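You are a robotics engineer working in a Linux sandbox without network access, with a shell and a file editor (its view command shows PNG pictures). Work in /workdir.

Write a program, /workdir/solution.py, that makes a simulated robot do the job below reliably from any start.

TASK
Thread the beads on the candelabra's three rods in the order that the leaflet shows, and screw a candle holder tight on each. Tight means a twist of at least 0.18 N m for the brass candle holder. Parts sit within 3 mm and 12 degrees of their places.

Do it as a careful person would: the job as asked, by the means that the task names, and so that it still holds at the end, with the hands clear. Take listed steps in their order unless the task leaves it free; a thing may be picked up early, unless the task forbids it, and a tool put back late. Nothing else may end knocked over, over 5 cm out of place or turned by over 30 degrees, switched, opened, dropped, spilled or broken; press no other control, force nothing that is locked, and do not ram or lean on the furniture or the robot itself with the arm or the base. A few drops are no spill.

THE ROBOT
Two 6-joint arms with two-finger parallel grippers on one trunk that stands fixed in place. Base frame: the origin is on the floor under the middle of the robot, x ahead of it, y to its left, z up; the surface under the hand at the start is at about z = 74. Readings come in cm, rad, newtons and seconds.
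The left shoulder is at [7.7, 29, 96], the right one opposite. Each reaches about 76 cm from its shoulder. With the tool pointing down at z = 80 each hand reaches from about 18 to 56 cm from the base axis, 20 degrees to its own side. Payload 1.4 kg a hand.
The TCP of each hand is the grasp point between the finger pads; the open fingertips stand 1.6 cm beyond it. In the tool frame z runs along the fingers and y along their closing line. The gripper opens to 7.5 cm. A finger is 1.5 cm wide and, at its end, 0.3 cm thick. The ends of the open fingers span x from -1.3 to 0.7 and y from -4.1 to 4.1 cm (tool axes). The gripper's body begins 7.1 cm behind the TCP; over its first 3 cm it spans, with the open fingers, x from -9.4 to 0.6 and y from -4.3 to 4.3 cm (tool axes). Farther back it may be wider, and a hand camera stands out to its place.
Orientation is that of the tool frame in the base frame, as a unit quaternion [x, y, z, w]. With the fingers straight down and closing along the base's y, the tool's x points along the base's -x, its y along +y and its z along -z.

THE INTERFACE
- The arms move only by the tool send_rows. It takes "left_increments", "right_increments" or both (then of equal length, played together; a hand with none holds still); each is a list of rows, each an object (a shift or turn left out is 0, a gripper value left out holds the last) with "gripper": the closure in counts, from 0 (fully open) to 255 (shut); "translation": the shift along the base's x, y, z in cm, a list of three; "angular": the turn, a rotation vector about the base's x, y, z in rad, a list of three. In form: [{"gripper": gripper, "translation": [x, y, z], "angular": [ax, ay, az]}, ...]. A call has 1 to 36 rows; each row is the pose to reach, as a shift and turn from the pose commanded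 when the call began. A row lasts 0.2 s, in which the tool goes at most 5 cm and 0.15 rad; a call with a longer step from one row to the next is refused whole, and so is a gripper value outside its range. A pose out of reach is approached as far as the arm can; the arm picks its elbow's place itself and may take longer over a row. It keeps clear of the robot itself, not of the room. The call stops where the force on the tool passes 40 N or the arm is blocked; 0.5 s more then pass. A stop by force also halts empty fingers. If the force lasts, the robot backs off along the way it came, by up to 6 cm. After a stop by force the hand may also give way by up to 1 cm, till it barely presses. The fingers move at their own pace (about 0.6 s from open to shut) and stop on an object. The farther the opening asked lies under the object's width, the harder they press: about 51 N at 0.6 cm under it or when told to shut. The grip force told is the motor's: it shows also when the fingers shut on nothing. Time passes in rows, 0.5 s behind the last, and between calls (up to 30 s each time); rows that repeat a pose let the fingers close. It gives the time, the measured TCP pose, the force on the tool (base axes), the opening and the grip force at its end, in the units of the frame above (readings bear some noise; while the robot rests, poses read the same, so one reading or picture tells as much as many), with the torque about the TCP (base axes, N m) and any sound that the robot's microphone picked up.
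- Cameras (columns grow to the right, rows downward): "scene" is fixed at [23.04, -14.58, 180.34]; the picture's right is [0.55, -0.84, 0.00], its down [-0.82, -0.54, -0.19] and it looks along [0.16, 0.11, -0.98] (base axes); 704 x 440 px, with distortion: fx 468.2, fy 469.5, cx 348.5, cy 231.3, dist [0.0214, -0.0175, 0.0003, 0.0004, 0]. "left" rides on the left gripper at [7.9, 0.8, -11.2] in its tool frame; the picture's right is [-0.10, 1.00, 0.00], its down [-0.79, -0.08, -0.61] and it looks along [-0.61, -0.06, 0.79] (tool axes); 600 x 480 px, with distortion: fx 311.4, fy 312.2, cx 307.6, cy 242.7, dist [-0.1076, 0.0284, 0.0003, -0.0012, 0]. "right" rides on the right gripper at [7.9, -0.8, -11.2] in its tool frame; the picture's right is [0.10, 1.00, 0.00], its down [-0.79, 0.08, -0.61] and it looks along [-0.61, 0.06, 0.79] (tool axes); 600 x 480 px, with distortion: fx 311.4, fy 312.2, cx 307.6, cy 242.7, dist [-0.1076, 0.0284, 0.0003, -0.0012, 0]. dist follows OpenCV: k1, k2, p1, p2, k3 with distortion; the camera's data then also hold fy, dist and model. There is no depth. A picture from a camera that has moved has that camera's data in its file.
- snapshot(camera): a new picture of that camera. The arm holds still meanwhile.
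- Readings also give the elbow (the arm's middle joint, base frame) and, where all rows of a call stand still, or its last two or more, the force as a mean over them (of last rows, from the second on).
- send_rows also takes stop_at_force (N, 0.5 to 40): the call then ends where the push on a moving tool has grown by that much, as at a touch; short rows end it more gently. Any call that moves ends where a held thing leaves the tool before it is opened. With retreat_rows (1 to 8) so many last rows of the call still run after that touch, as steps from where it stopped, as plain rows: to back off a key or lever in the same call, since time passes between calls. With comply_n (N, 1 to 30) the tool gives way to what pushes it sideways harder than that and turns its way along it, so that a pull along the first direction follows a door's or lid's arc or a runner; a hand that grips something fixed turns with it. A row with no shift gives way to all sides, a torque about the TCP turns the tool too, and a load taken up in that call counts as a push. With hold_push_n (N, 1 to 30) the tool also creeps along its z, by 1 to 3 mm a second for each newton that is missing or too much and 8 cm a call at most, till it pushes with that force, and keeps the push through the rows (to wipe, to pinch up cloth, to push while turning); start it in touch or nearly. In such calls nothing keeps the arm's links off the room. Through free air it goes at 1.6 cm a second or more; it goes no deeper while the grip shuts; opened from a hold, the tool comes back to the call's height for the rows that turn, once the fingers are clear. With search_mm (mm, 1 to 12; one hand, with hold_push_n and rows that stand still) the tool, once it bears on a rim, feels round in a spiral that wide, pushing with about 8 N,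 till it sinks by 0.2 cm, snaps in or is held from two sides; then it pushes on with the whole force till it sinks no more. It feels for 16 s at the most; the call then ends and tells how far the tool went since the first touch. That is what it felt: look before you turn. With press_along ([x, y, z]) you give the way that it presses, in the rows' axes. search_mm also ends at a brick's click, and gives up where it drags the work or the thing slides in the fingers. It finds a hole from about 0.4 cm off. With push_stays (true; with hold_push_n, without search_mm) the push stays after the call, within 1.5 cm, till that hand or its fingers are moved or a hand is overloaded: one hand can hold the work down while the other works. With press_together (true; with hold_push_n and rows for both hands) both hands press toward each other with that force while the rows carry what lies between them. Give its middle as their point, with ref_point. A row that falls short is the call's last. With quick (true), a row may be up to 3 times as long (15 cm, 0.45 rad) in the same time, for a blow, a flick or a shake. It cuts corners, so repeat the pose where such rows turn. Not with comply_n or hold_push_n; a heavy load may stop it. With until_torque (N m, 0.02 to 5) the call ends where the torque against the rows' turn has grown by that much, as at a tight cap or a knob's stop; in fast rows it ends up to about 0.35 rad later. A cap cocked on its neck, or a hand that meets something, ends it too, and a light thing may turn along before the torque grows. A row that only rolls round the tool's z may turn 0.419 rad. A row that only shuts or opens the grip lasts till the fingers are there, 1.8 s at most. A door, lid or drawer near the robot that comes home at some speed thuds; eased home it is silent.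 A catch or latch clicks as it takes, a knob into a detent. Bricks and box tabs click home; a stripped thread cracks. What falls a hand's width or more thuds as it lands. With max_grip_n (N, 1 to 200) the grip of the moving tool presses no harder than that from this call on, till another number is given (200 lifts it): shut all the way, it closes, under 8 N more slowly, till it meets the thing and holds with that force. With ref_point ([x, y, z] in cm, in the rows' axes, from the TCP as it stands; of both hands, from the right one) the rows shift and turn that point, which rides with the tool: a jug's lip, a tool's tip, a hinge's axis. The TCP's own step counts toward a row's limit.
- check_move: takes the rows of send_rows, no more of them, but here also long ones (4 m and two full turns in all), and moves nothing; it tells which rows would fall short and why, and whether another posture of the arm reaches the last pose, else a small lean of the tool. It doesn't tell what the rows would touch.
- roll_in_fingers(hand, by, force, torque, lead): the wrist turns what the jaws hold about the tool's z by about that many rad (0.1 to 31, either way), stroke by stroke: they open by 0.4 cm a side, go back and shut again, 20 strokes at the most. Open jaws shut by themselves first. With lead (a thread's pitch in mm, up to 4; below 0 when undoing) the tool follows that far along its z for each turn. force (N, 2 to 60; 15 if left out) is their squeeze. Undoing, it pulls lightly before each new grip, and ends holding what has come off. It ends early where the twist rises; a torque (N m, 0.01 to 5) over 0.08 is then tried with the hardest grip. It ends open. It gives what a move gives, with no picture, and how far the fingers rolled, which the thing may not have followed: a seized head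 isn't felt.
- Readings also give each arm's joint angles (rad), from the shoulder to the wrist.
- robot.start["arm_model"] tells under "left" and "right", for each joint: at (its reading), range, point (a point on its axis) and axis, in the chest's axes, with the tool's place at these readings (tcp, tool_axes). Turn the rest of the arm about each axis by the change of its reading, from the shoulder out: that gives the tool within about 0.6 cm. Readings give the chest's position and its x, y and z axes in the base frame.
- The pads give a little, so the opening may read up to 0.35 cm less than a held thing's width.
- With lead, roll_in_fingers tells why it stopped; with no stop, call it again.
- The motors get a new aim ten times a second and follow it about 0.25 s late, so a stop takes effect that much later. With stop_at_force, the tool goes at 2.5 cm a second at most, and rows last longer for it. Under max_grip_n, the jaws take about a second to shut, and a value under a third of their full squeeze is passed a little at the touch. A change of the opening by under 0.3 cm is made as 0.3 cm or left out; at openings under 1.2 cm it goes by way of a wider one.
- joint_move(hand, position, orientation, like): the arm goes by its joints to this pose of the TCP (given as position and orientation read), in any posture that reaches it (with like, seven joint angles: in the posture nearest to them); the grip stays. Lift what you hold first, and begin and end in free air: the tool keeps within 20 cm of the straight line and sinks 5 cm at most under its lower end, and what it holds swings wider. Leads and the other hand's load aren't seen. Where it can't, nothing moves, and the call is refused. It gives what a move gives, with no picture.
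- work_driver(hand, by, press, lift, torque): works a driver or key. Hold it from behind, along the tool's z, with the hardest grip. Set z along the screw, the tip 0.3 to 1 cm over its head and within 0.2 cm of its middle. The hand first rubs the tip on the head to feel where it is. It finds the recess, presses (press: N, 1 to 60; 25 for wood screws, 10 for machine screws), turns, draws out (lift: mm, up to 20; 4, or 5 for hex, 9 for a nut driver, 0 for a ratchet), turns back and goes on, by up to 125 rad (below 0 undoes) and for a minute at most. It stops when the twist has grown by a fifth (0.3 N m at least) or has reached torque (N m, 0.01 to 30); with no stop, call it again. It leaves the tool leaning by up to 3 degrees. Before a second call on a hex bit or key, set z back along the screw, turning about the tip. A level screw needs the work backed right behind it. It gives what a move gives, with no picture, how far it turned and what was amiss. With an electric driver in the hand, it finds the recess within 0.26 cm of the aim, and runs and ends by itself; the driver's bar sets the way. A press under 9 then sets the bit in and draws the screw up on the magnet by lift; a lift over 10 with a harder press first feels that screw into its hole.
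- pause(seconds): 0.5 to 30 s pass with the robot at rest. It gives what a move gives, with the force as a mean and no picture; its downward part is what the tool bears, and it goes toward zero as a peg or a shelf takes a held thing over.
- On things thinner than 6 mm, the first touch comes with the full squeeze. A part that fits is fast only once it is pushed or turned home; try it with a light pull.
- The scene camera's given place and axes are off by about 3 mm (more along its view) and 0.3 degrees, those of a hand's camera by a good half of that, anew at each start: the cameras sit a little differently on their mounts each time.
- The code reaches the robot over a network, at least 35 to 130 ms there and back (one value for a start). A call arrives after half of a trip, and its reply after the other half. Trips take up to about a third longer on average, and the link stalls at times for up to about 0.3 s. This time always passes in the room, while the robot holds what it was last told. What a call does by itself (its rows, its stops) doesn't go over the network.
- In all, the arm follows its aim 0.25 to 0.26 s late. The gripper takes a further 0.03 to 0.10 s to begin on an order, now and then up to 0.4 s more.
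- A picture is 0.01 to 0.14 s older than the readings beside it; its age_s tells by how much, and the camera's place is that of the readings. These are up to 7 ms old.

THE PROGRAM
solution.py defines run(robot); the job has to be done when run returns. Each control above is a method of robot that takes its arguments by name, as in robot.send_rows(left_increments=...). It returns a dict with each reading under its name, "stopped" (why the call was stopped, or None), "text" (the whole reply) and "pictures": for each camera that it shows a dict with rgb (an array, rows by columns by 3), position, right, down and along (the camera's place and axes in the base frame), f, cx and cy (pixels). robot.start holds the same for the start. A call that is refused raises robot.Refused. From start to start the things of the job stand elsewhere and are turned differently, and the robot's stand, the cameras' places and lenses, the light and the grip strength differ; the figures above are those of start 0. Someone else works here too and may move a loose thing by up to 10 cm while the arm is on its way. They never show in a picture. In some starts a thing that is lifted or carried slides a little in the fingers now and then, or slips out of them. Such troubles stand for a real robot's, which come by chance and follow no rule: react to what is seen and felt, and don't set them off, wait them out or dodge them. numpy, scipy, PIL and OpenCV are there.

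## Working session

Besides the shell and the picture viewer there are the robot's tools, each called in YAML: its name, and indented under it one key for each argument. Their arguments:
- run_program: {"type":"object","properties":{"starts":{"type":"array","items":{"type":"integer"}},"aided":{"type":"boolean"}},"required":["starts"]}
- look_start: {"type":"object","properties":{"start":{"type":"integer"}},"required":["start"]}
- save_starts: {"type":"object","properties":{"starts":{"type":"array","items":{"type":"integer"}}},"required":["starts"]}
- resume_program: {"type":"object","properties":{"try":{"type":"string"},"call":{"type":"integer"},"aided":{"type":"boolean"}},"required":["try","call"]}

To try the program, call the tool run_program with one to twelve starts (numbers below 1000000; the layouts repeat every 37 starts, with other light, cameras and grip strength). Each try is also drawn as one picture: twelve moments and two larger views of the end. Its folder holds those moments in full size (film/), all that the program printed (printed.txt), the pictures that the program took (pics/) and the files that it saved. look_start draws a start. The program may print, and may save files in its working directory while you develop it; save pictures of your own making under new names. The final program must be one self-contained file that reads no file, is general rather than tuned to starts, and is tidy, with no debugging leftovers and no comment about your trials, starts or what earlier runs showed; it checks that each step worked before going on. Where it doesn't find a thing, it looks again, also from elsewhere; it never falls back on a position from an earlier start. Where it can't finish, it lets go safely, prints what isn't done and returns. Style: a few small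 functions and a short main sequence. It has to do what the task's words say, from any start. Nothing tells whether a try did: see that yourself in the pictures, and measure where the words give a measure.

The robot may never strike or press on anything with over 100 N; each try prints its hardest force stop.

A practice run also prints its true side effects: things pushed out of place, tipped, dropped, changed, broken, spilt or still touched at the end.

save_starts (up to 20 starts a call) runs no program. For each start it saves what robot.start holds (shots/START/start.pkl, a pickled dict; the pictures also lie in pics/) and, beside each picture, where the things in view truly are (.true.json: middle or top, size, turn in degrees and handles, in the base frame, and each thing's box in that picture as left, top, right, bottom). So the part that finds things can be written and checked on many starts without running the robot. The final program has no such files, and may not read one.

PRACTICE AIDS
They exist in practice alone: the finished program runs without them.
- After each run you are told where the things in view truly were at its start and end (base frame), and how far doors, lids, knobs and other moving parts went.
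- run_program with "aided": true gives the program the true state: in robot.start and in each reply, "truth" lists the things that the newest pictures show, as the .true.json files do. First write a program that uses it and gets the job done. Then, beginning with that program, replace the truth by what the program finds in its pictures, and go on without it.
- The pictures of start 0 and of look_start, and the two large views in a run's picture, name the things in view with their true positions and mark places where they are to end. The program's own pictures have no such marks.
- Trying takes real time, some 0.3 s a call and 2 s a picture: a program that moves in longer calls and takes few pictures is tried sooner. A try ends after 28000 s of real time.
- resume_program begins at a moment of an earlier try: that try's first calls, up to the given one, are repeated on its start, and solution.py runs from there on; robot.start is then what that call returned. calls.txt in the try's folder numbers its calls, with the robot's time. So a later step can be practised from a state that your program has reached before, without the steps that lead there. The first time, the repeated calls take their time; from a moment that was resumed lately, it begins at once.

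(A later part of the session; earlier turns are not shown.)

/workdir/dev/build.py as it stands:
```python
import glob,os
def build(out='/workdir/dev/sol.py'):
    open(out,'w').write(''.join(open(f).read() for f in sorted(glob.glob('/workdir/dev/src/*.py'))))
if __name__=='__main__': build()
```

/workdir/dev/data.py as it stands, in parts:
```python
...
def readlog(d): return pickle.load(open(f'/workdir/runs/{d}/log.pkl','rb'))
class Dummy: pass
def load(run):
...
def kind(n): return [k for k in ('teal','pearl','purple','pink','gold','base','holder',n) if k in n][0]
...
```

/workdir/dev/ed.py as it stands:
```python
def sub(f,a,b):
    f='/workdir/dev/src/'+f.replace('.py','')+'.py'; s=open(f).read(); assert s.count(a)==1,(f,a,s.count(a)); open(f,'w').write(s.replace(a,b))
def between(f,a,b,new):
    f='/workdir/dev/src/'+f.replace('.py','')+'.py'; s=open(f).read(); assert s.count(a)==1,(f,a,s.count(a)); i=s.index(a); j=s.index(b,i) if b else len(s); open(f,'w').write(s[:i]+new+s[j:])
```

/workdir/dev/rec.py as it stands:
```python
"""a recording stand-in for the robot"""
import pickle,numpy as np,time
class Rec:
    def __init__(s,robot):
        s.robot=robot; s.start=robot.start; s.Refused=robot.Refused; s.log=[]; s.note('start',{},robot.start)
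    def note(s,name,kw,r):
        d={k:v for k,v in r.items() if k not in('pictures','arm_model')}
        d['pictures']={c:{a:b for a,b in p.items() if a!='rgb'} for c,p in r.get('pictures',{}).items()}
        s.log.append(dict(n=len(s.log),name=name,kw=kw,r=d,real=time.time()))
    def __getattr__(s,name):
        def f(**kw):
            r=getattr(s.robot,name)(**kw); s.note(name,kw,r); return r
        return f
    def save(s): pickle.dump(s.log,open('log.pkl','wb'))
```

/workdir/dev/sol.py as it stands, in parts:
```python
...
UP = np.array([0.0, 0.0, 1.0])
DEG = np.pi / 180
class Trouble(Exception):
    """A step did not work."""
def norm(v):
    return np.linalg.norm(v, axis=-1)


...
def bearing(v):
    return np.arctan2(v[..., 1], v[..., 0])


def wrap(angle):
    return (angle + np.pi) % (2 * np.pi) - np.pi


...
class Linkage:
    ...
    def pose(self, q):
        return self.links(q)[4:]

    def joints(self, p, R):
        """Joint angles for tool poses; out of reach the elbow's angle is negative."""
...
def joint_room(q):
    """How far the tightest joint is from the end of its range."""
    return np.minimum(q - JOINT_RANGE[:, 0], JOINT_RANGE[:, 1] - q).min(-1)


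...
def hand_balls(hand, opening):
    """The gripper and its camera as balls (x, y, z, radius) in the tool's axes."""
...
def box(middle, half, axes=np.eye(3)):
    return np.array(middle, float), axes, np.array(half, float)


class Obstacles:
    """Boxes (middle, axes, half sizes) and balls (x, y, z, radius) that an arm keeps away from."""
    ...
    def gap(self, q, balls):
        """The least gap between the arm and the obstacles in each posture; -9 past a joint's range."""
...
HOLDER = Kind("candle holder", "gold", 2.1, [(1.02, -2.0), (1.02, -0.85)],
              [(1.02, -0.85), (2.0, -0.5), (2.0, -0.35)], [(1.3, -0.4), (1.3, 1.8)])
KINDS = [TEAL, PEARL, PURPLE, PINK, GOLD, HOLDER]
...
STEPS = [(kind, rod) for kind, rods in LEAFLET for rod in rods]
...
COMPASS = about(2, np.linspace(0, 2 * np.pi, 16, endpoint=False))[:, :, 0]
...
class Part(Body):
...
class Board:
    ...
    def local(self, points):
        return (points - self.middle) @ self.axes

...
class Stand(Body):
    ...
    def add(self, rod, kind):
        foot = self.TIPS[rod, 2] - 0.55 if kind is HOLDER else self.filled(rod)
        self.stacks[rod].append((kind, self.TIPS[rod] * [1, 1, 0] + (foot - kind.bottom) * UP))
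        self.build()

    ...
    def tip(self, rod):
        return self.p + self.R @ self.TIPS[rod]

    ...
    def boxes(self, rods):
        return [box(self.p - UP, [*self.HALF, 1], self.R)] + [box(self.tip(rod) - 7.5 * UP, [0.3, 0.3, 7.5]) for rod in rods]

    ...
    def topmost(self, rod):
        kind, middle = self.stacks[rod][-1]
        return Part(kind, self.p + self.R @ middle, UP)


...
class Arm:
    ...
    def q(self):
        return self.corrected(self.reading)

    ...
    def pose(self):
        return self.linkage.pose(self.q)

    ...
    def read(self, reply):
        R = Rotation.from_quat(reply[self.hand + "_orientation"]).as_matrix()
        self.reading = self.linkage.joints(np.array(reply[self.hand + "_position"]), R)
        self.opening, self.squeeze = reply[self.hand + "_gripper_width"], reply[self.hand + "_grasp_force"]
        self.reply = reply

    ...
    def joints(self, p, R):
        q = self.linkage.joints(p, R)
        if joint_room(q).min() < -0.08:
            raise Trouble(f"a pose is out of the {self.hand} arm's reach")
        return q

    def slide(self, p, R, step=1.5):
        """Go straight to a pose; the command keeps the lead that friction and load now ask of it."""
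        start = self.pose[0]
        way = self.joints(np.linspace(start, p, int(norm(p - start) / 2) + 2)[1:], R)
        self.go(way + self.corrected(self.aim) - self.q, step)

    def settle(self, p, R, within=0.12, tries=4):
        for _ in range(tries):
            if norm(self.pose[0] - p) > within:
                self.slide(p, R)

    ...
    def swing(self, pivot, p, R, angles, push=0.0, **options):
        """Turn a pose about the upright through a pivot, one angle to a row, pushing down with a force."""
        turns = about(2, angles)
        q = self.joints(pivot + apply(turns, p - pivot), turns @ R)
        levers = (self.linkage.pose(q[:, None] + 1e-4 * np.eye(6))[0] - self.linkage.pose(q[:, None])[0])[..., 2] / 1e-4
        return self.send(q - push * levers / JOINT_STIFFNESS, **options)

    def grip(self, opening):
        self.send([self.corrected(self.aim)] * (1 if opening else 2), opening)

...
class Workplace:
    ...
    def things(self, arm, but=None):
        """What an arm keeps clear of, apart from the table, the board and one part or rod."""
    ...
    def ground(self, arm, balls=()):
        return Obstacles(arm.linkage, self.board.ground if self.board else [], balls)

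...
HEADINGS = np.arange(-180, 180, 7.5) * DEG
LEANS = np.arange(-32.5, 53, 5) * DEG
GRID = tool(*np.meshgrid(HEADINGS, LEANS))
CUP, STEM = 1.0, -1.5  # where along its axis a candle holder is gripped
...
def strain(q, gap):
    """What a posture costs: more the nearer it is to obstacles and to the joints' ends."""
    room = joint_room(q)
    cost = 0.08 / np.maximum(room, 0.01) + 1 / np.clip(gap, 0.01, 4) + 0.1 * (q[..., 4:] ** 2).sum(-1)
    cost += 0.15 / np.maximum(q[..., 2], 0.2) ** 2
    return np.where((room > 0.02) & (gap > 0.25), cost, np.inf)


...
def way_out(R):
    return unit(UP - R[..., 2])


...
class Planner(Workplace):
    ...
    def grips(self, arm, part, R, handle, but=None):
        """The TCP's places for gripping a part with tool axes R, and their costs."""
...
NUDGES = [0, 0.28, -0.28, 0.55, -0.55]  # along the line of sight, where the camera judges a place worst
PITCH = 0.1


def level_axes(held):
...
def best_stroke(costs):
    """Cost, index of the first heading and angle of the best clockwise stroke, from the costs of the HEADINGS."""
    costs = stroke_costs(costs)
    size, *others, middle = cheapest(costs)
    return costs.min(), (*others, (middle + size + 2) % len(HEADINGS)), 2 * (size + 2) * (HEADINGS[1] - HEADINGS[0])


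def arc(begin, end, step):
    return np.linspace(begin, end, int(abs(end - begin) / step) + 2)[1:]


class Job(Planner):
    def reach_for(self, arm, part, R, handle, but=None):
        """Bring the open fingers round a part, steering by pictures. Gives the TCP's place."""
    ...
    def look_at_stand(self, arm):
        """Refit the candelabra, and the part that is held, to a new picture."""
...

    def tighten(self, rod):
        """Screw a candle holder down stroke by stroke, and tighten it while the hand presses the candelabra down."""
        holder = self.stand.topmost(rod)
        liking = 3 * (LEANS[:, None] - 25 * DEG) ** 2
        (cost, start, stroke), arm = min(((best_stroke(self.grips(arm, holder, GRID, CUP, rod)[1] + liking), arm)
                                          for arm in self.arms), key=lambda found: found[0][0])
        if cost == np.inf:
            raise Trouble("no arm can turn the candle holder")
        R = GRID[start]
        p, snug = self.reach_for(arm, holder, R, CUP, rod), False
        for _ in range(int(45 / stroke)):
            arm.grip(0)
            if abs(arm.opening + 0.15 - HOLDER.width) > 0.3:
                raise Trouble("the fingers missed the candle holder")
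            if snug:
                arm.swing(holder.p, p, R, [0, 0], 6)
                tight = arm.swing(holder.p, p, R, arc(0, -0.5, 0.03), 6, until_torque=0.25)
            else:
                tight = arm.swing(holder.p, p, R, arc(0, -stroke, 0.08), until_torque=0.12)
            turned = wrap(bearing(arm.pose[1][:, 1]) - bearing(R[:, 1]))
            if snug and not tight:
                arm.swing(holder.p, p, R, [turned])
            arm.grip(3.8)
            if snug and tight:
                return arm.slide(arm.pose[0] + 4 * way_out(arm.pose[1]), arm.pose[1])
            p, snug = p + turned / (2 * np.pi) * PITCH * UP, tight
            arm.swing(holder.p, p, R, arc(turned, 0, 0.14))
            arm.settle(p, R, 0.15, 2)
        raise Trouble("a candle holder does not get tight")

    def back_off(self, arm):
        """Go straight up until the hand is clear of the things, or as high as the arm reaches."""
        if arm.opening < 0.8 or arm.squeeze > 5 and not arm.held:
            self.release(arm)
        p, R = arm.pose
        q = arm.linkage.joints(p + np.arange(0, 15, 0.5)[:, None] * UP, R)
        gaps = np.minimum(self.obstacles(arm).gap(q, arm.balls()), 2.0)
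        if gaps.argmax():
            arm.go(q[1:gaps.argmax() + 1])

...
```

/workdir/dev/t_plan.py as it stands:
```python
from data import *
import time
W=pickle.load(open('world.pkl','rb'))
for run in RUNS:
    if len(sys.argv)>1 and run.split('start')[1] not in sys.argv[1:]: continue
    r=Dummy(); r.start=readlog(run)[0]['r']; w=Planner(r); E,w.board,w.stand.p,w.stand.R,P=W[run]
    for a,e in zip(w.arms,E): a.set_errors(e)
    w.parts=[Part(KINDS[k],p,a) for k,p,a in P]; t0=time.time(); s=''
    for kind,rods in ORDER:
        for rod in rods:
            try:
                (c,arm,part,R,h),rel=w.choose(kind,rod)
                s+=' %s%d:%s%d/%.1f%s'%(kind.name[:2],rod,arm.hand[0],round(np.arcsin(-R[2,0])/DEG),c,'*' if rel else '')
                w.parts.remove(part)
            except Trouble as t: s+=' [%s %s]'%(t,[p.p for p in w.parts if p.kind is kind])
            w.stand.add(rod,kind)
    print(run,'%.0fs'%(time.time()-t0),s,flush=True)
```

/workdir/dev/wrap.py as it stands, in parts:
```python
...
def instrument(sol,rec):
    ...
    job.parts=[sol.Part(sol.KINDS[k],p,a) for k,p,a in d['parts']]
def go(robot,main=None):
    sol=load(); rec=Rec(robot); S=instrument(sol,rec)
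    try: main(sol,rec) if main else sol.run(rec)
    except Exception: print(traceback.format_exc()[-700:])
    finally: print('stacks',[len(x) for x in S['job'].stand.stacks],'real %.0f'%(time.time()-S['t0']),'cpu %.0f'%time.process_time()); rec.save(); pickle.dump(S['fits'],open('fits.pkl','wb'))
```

```bash
cd /workdir/dev; sed -i 's/ORDER/LEAFLET/; s/    for a,e in zip(w.arms,E): a.set_errors(e)//' t_plan.py; python3 t_plan.py 18 7; cat > t13.py <<'E'
from data import *
W=pickle.load(open('world.pkl','rb')); run='016_start18'
r=Dummy(); r.start=readlog(run)[0]['r']; w=Planner(r); E,w.board,w.stand.p,w.stand.R,P=W[run]
w.parts=[Part(KINDS[k],p,a) for k,p,a in P]
part=min(w.parts,key=lambda p:norm(p.p[:2]-[69.9,3.3])); print(part.p,w.stand.p,bearing(w.stand.R[:,0])/DEG,(part.p-w.stand.p)@w.stand.R,w.board.local(part.p))
for arm in w.arms:
    p,c=w.grips(arm,part,GRID,0); q=arm.linkage.joints(p,GRID); ok=joint_room(q)>0.02
    balls=hand_balls(arm.hand,part.kind.width+1.6)
    for i in zip(*np.nonzero(ok)):
        th=w.things(arm,part); 
        g=[Obstacles(arm.linkage,[b],()).gap(q[i][None],balls)[0] for b in th.boxes]
        if min(g)>-.5: print(arm.hand,round(LEANS[i[0]]/DEG),round(HEADINGS[i[1]]/DEG),q[i][2:],np.round(g,1),th.gap(q[i][None],balls),c[i])
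E
python3 t13.py | head -40
```

```text
016_start7 32s  go0:l18/-0.6 go1:r18/3.1 go2:r12/2.8 te0:r28/1.7 te2:l38/1.8 pu1:r28/1.4 pi0:l12/1.9 pi2:r28/1.9 pe0:l12/1.9 pe1:l38/1.9 pe2:l18/2.3 te1:r28/2.0 pu0:l18/1.6 pu2:r22/1.4 pe1:l-12/3.2 pi1:l33/2.0 [found no gold spacer that can be taken [array([17.222, 15.609, 75.65 ])]] ca0:l18/2.8 ca2:r48/3.3 ca1:r-18/7.0*
016_start18 17s  go0:l48/3.5 go1:r42/3.2 go2:r38/2.9 te0:l52/2.0 te2:r38/1.6 pu1:l52/0.1 pi0:l52/2.8 pi2:r42/2.8 pe0:l48/2.6 pe1:r42/2.6 pe2:l12/7.2* te1:r48/2.1 pu0:r52/2.4 pu2:r38/1.7 pe1:l42/14.0* pi1:l52/6.0 [found no gold spacer that can be taken [array([69.908,  3.296, 75.65 ])]] ca0:l52/1.6 ca2:r48/3.4 ca1:r52/4.0
[69.908  3.296 75.65 ] [61.  -6.5 77.1] -9.0 [ 7.266 11.069 -1.45 ] [11.435 11.242 75.65 ]
left 52 -45 [ 0.3    0.294 -0.364 -0.297] [16.1  7.5 17.2 45.4 -0.4  2.2  8.8 16.3] [-0.906] inf
left 52 -38 [ 0.403  0.209 -0.243 -0.192] [16.6  7.6 17.1 45.4 -0.2  1.6  8.5 15.9] [-0.23] inf
left 52 -30 [ 0.477  0.15  -0.121 -0.093] [17.   7.7 17.3 45.4 -0.1  1.   8.2 15.6] [-0.128] inf
left 52 -22 [0.499 0.133 0.003 0.002] [16.9  8.  17.5 45.4  0.   0.2  7.8 15.4] [-1.961] inf
left 52 -15 [0.475 0.152 0.127 0.098] [16.6  8.2 17.8 45.4  0.3 -0.4  7.1 14.9] [-1.605] inf
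left 52 -7 [0.398 0.213 0.249 0.196] [15.8  8.  17.8 45.4  0.4 -0.4  6.4 14.1] [-1.573] inf
```

View /workdir/shots/18/pics/000_scene.png

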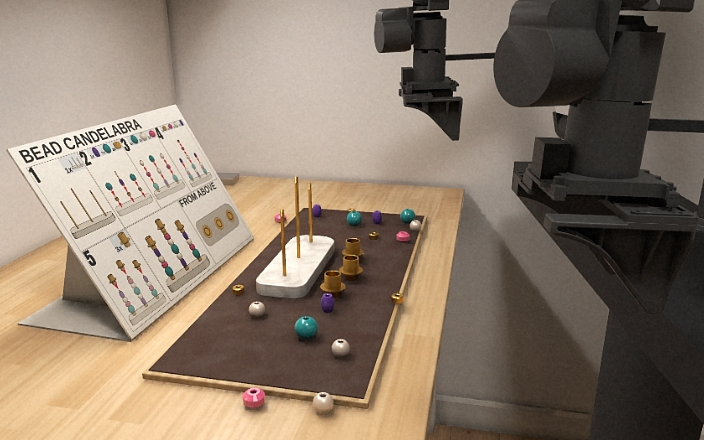

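```bash
cd /workdir/dev; python3 - <<'E'
from ed import *
sub('d_scene','''        return [box(self.p - UP, [*self.HALF, 1], self.R)] + [box(self.tip(rod) - 7.5 * UP, [0.3, 0.3, 7.5]) for rod in rods]''',
'''        marble = [box(self.p - UP, [*(self.HALF - 2.7 + 2.85 * spoke[:2]), 1], self.R) for spoke in COMPASS[1:4]]
        return marble + [box(self.tip(rod) - 7.5 * UP, [0.3, 0.3, 7.5]) for rod in rods]''')
E
python3 build.py; cat > t13.py <<'E'
from data import *
W=pickle.load(open('world.pkl','rb'))
for run,xy in (('016_start18',[69.9,3.3]),('016_start7',[17.2,15.6])):
  r=Dummy(); r.start=readlog(run)[0]['r']; w=Planner(r); E,w.board,w.stand.p,w.stand.R,P=W[run]
  w.parts=[Part(KINDS[k],p,a) for k,p,a in P if k>3]
  for k,rod in STEPS[:16]: w.stand.add(rod,k)
  part=min(w.parts,key=lambda p:norm(p.p[:2]-xy)); print(part.p,w.stand.p,bearing(w.stand.R[:,0])/DEG,(part.p-w.stand.p)@w.stand.R,w.board.local(part.p))
  for arm in w.arms:
    p,c=w.grips(arm,part,GRID,0); q=arm.linkage.joints(p+np.multiply.outer([0,2,5],way_out(GRID)),GRID); ok=joint_room(q[0])>-.05
    balls=hand_balls(arm.hand,part.kind.width+1.6)
    for i in zip(*np.nonzero(ok)):
        th=w.things(arm,part); Q=q[:,i[0],i[1]]
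        g=[Obstacles(arm.linkage,[b],()).gap(Q,balls).min() for b in th.boxes]
        if th.gap(Q,balls)[0]>-.5: print(arm.hand,round(LEANS[i[0]]/DEG),round(HEADINGS[i[1]]/DEG),Q[0],joint_room(Q),np.round(g,1)[[0,4,5,6]],th.gap(Q,balls),w.ground(arm).gap(Q,balls[balls[:,2]<0]).min().round(2),c[i].round(1))
E
python3 t13.py | head -40
```

```text
[69.908  3.296 75.65 ] [61.  -6.5 77.1] -9.0 [ 7.266 11.069 -1.45 ] [11.435 11.242 75.65 ]
left 52 -45 [-0.32   1.446  0.3    0.294 -0.364 -0.297] [0.05  0.211 0.365] [16.1  0.2  0.   0.5] [0.007 0.733 2.126] 0.26 inf
left 52 -38 [-0.346  1.397  0.403  0.209 -0.243 -0.192] [0.153 0.293 0.44 ] [16.6 -0.1  0.3  0.8] [-0.145  0.599  1.333] 0.37 inf
left 52 -30 [-0.371  1.363  0.477  0.15  -0.121 -0.093] [0.227 0.356 0.497] [17.  -0.1  0.4  0.9] [-0.074  0.056  0.373] 0.37 inf
[17.222 15.609 75.65 ] [37.   5.5 77.1] 11.250000000000002 [-17.426  13.774  -1.45 ] [-13.398  14.29   75.65 ]
left -32 -38 [-0.803  0.756  1.756  0.952 -0.079  0.125] [0.468 0.396 0.285] [-0.5  2.8  3.4  4.3] [-0.341 -0.661 -0.326] 0.84 inf
left -22 -30 [-0.765  0.589  1.928  0.768 -0.092  0.224] [0.622 0.574 0.455] [-0.3  3.4  3.9  4.6] [-0.304 -0.31  -0.199] 1.16 inf
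left -22 30 [-0.408  0.413  2.246  0.484 -0.312  0.893] [0.304 0.326 0.371] [-0.3  4.7  4.4  4.6] [-0.191 -0.31  -0.199] 1.16 inf
left -18 -30 [-0.777  0.506  2.012  0.679 -0.075  0.242] [0.538 0.563 0.533] [-0.5  4.1  4.6  5.4] [-0.471 -0.527 -0.408] 1.32 inf
left -18 -22 [-0.733  0.495  2.031  0.664 -0.1    0.325] [0.519 0.544 0.546] [-0.2  3.6  4.1  4.9] [-0.122 -0.24  -0.165] 1.32 inf
left -18 -15 [-0.689  0.481  2.056  0.644 -0.125  0.41 ] [0.494 0.519 0.563] [-0.1  3.5  3.8  4.5] [ 0.169 -0.102  0.085] 1.32 inf
left -18 -7 [-0.647  0.465  2.085  0.62  -0.149  0.496] [0.465 0.49  0.538] [0.1 4.  4.  4.5] [0.417 0.147 0.339] 1.32 inf
left -18 0 [-0.605  0.445  2.119  0.591 -0.172  0.583] [0.431 0.455 0.504] [0.4 3.8 4.3 4.9] [0.123 0.41  0.591] 1.32 inf
left -18 7 [-0.565  0.423  2.157  0.559 -0.194  0.673] [0.393 0.417 0.465] [0.1 3.5 3.9 4.7] [0.058 0.147 0.339] 1.32 inf
left -18 15 [-0.527  0.398  2.2    0.523 -0.215  0.765] [0.35  0.374 0.422] [-0.1  3.8  3.8  4.4] [-0.107 -0.102  0.085] 1.32 inf
left -18 22 [-0.491  0.37   2.246  0.483 -0.235  0.86 ] [0.304 0.327 0.375] [-0.2  4.5  4.3  4.7] [-0.122 -0.24  -0.165] 1.32 inf
left -18 30 [-0.457  0.34   2.296  0.439 -0.253  0.959] [0.254 0.277 0.325] [-0.5  5.3  5.1  5.3] [-0.471 -0.527 -0.408] 1.32 inf
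left -12 -22 [-0.751  0.414  2.113  0.579 -0.076  0.351] [0.437 0.461 0.511] [-0.5  4.4  4.9  5.6] [-0.428 -0.474 -0.387] 1.48 inf
left -12 -15 [-0.713  0.401  2.134  0.563 -0.094  0.442] [0.416 0.441 0.49 ] [-0.2  4.4  4.6  5.3] [-0.095 -0.194 -0.147] 1.48 inf
left -12 -7 [-0.675  0.386  2.159  0.543 -0.112  0.534] [0.391 0.415 0.464] [-0.   4.8  4.8  5.3] [ 0.188 -0.032  0.101] 1.48 inf
left -12 0 [-0.639  0.368  2.189  0.521 -0.129  0.627] [0.361 0.386 0.435] [0.2 4.6 5.1 5.7] [0.445 0.224 0.351] 1.48 inf
left -12 7 [-0.604  0.348  2.222  0.495 -0.146  0.723] [0.328 0.353 0.402] [-0.   4.4  4.7  5.5] [ 0.188 -0.032  0.101] 1.48 inf
left -12 15 [-0.572  0.325  2.258  0.466 -0.161  0.821] [0.292 0.316 0.365] [-0.2  4.6  4.7  5.3] [-0.095 -0.194 -0.147] 1.48 inf
left -12 22 [-0.541  0.299  2.298  0.435 -0.175  0.922] [0.252 0.276 0.326] [-0.5  5.2  5.1  5.5] [-0.428 -0.474 -0.387] 1.48 inf
left -7 -15 [-0.74   0.323  2.212  0.483 -0.06   0.474] [0.338 0.363 0.413] [-0.4  5.3  5.6  6.2] [-0.421 -0.44  -0.376] 1.62 inf
left -7 -7 [-0.708  0.31   2.232  0.469 -0.071  0.573] [0.318 0.342 0.392] [-0.2  5.7  5.7  6.2] [-0.099 -0.169 -0.135] 1.62 inf
left -7 0 [-0.677  0.294  2.256  0.453 -0.082  0.673] [0.294 0.318 0.369] [0.  5.6 6.  6.6] [0.215 0.045 0.113] 1.62 inf
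left -7 7 [-0.649  0.276  2.283  0.435 -0.092  0.775] [0.267 0.292 0.342] [-0.2  5.3  5.7  6.4] [-0.099 -0.169 -0.135] 1.62 inf
left -7 15 [-0.622  0.256  2.313  0.415 -0.101  0.88 ] [0.237 0.262 0.313] [-0.4  5.4  5.6  6.1] [-0.421 -0.44  -0.376] 1.62 inf
left -2 -7 [-0.746  0.243  2.305  0.389 -0.025  0.614] [0.245 0.269 0.319] [-0.4  6.6  6.6  7. ] [-0.444 -0.422 -0.374] 1.61 inf
left -2 0 [-0.722  0.23   2.323  0.381 -0.029  0.721] [0.227 0.251 0.302] [-0.1  6.4  6.9  7.4] [-0.128 -0.143 -0.129] 1.61 inf
left -2 7 [-0.7    0.216  2.343  0.372 -0.032  0.83 ] [0.207 0.232 0.283] [-0.4  6.2  6.5  7.2] [-0.444 -0.422 -0.374] 1.61 inf
right -32 -45 [ 1.047  0.867  1.465  0.407  0.546 -1.878] [0.022 0.037 0.06 ] [-0.4  3.3  3.9  4.8] [-0.339 -0.396 -0.191] 0.68 inf
right -32 -38 [ 1.051  0.93   1.321  0.565  0.561 -1.73 ] [0.17  0.185 0.207] [-0.5  2.8  3.4  4.3] [-0.341 -0.483 -0.326] 0.84 inf
right -32 -30 [ 1.049  1.004  1.166  0.731  0.567 -1.572] [0.328 0.342 0.364] [-0.2  2.1  2.7  3.6] [-0.259 -0.177 -0.066] 0.84 inf
right -32 -22 [ 1.051  1.089  0.992  0.901  0.562 -1.42 ] [0.48  0.462 0.371] [-0.1  1.6  2.2  3. ] [-0.352 -0.103  0.2  ] 0.84 inf
right -32 -15 [ 1.058  1.188  0.791  1.08   0.547 -1.275] [0.34  0.282 0.186] [0.1 1.7 1.9 2.7] [0.242 0.115 0.467] 0.84 inf
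right -32 -7 [ 1.068  1.313  0.537  1.278  0.524 -1.138] [ 0.142  0.076 -0.038] [-9. -9. -9. -9.] [ 0.706  0.376 -9.   ] -9.0 inf
right -28 -30 [ 1.075  0.976  1.171  0.74   0.48  -1.602] [0.298 0.31  0.328] [-0.4  2.8  3.3  4.1] [-0.212 -0.387 -0.278] 0.99 inf
right -28 -22 [ 1.076  1.052  1.018  0.885  0.477 -1.456] [0.444 0.456 0.391] [-0.1  2.4  2.9  3.6] [ 0.155 -0.144 -0.027] 0.99 inf
```

```bash
cd /workdir/dev; python3 - <<'E'
from ed import *
sub('g_plan','''    cost = 0.08 / np.maximum(room, 0.01) + 1 / np.clip(gap, 0.01, 4) + 0.1 * (q[..., 4:] ** 2).sum(-1)
    cost += 0.15 / np.maximum(q[..., 2], 0.2) ** 2
    return np.where((room > 0.02) & (gap > 0.25), cost, np.inf)''','''    cost = 0.08 / np.maximum(room, 0.01) + 0.15 / np.maximum(q[..., 2], 0.2) ** 2 + 0.1 * (q[..., 4:] ** 2).sum(-1)
    cost += 1 / np.clip(gap, 0.25, 4) + 40 * np.maximum(0.25 - gap, 0)
    return np.where((room > 0.02) & (gap > -0.3), cost, np.inf)''')
E
python3 build.py; python3 t_plan.py 18 7; grep -h -i -o "out of reach[^\"]\{0,200\}" ../runs/020_start*/calls.txt | sort | uniq -c | head; python3 - <<'E'
import pickle,collections
C=collections.Counter()
for r in (0,1,7,14):
    L=pickle.load(open(f'/workdir/runs/020_start{r}/log.pkl','rb'))
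    for e in L:
        for k in e['r']: C[k]+=1
    print(len(L),L[-1]['r'].get('time_s'))
print(C)
print(L[-1].keys())
E
```

```text
016_start7 29s  go0:l12/-0.6 go1:r18/3.1 go2:r12/2.8 te0:r28/1.7 te2:l38/1.8 pu1:r28/1.4 pi0:l12/1.9 pi2:r28/1.9 pe0:l12/1.9 pe1:l38/1.9 pe2:l18/2.3 te1:r28/2.0 pu0:l18/1.6 pu2:r22/1.4 pe1:l-12/3.2 pi1:l33/2.0 go1:l-12/11.4 ca0:l18/2.8 ca2:r48/3.3 ca1:r-18/7.1*
016_start18 19s  go0:l48/3.5 go1:r42/3.2 go2:r38/2.9 te0:l52/2.0 te2:r38/1.6 pu1:l52/0.1 pi0:l52/2.8 pi2:r42/2.8 pe0:l48/2.6 pe1:r42/2.6 pe2:l12/7.2* te1:r48/2.1 pu0:r52/2.4 pu2:r38/1.7 pe1:l42/14.0* pi1:l52/6.0 go1:l52/18.3 ca0:l52/1.6 ca2:r48/3.4 ca1:r52/4.0
1005 1433.7
988 1441.4
748 942.9
1531 2022.9
Counter({'stopped': 4272, 'text': 4272, 'truth': 4272, 'pictures': 4272, 'time_s': 3036, 'left_position': 3036, 'left_orientation': 3036, 'left_ft_force': 3036, 'left_wrist_torque': 3036, 'left_gripper_width': 3036, 'left_grasp_force': 3036, 'left_joint angles': 3036, 'left_elbow': 3036, 'right_position': 3036, 'right_orientation': 3036, 'right_ft_force': 3036, 'right_wrist_torque': 3036, 'right_gripper_width': 3036, 'right_grasp_force': 3036, 'right_joint angles': 3036, 'right_elbow': 3036, 'chest position': 3036, 'chest axes': 3036, "left joints allow a turn about the tool's z of": 2040, 'taken': 1236, "right joints allow a turn about the tool's z of": 992, 'head pan, tilt': 772, 'left_mean force': 19, 'right_mean force': 19, 'stopped in row 3 (left hand)': 2, 'stopped in row 10 (left hand)': 2, 'stopped in row 4 (right hand)': 1, 'stopped in row 12 (right hand)': 1, 'stopped in row 3 (right hand)': 1, 'stopped in row 9 (right hand)': 1, 'stopped in row 20 (left hand)': 1, 'stopped in row 7 (left hand)': 1, 'left hand out of reach, approached as far as the arm can': 1, 'stopped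 in row 6 (left hand)': 1, 'stopped in row 8 (left hand)': 1, 'right hand out of reach, approached as far as the arm can': 1, 'heard': 1, 'stopped in row 1 (left hand)': 1})
dict_keys(['n', 'name', 'kw', 'r', 'real'])
```

```bash
cd /workdir/dev; python3 - <<'E'
from ed import *
between('h_job','    def tighten(self, rod):','    def back_off','''    def twist(self, arm, pivot, p, R, angles, push, torque):
        """Grip a candle holder, turn it until it resists with a torque, and let go. Tells if it did, and the angle."""
        arm.grip(0)
        if abs(arm.opening + 0.15 - HOLDER.width) > 0.3:
            raise Trouble("the fingers missed the candle holder")
        if push:
            arm.swing(pivot, p, R, [0, 0], push)
        resisted = arm.swing(pivot, p, R, angles, push, until_torque=torque)
        turned = wrap(bearing(R[:, 1]) - bearing(arm.pose[1][:, 1]))
        if push and not resisted:
            arm.swing(pivot, p, R, [-turned])
        arm.grip(3.8)
        return resisted, turned

    def tighten(self, rod):
        """Screw a candle holder down, and twist it until it gives no more while the hand presses the candelabra down."""
        holder = self.stand.topmost(rod)
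        liking = 3 * (LEANS[:, None] - 25 * DEG) ** 2
        (cost, start, stroke), arm = min(((best_stroke(self.grips(arm, holder, GRID, CUP, rod)[1] + liking), arm)
                                          for arm in self.arms), key=lambda found: found[0][0])
        if cost == np.inf:
            raise Trouble("no arm can turn the candle holder")
        R = GRID[start]
        p, snug, push, total = self.reach_for(arm, holder, R, CUP, rod), False, 7, 0
        for _ in range(int(45 / stroke) + 6):
            if snug:
                snug, turned = self.twist(arm, holder.p, p, R, arc(0, -0.5, 0.03), push, TIGHT)
                if snug and turned < 0.13:
                    return arm.slide(arm.pose[0] + 4 * way_out(arm.pose[1]), arm.pose[1])
                if not snug:
                    self.look_at_stand(arm)
                    push = 13
            else:
                snug, turned = self.twist(arm, holder.p, p, R, arc(0, -stroke, 0.14 if total < 18 else 0.08), 0, SNUG)
            p, total = p - turned / (2 * np.pi) * PITCH * UP, total + turned
            arm.swing(holder.p, p, R, arc(-turned, 0, 0.14))
            arm.settle(p, R, 0.15, 2)
        raise Trouble("a candle holder does not get tight")

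''')
sub('h_job','PITCH = 0.1\n','PITCH = 0.1\nSNUG, TIGHT = 0.12, 0.25  # N m\n')
E
python3 build.py
python3 - <<'E'
s=open('/workdir/dev/wrap.py').read()
s=s.replace('''def go(robot,main=None):
    sol=load(); rec=Rec(robot); S=instrument(sol,rec)
''','''def shorten(sol):
    tw=sol.Job.twist; ti=sol.Job.tighten
    def twist(j,arm,pivot,p,R,angles,push,torque):
        j.n+=1
        if j.n==1: return tw(j,arm,pivot,p,R,angles,push,torque)
        return True,0.01
    def tighten(j,rod): j.n=0; return ti(j,rod)
    sol.Job.twist=twist; sol.Job.tighten=tighten
def go(robot,main=None,short=False):
    sol=load(); rec=Rec(robot)
    if short: shorten(sol)
    S=instrument(sol,rec)
''')
open('/workdir/dev/wrap.py','w').write(s)
E
cat > /workdir/solution.py <<'E'
import sys; sys.path.insert(0,'/workdir/dev')
import wrap
def run(robot): wrap.go(robot,short=True)
E
cp sol.py sol_022.py
```

```text
(no output)
```

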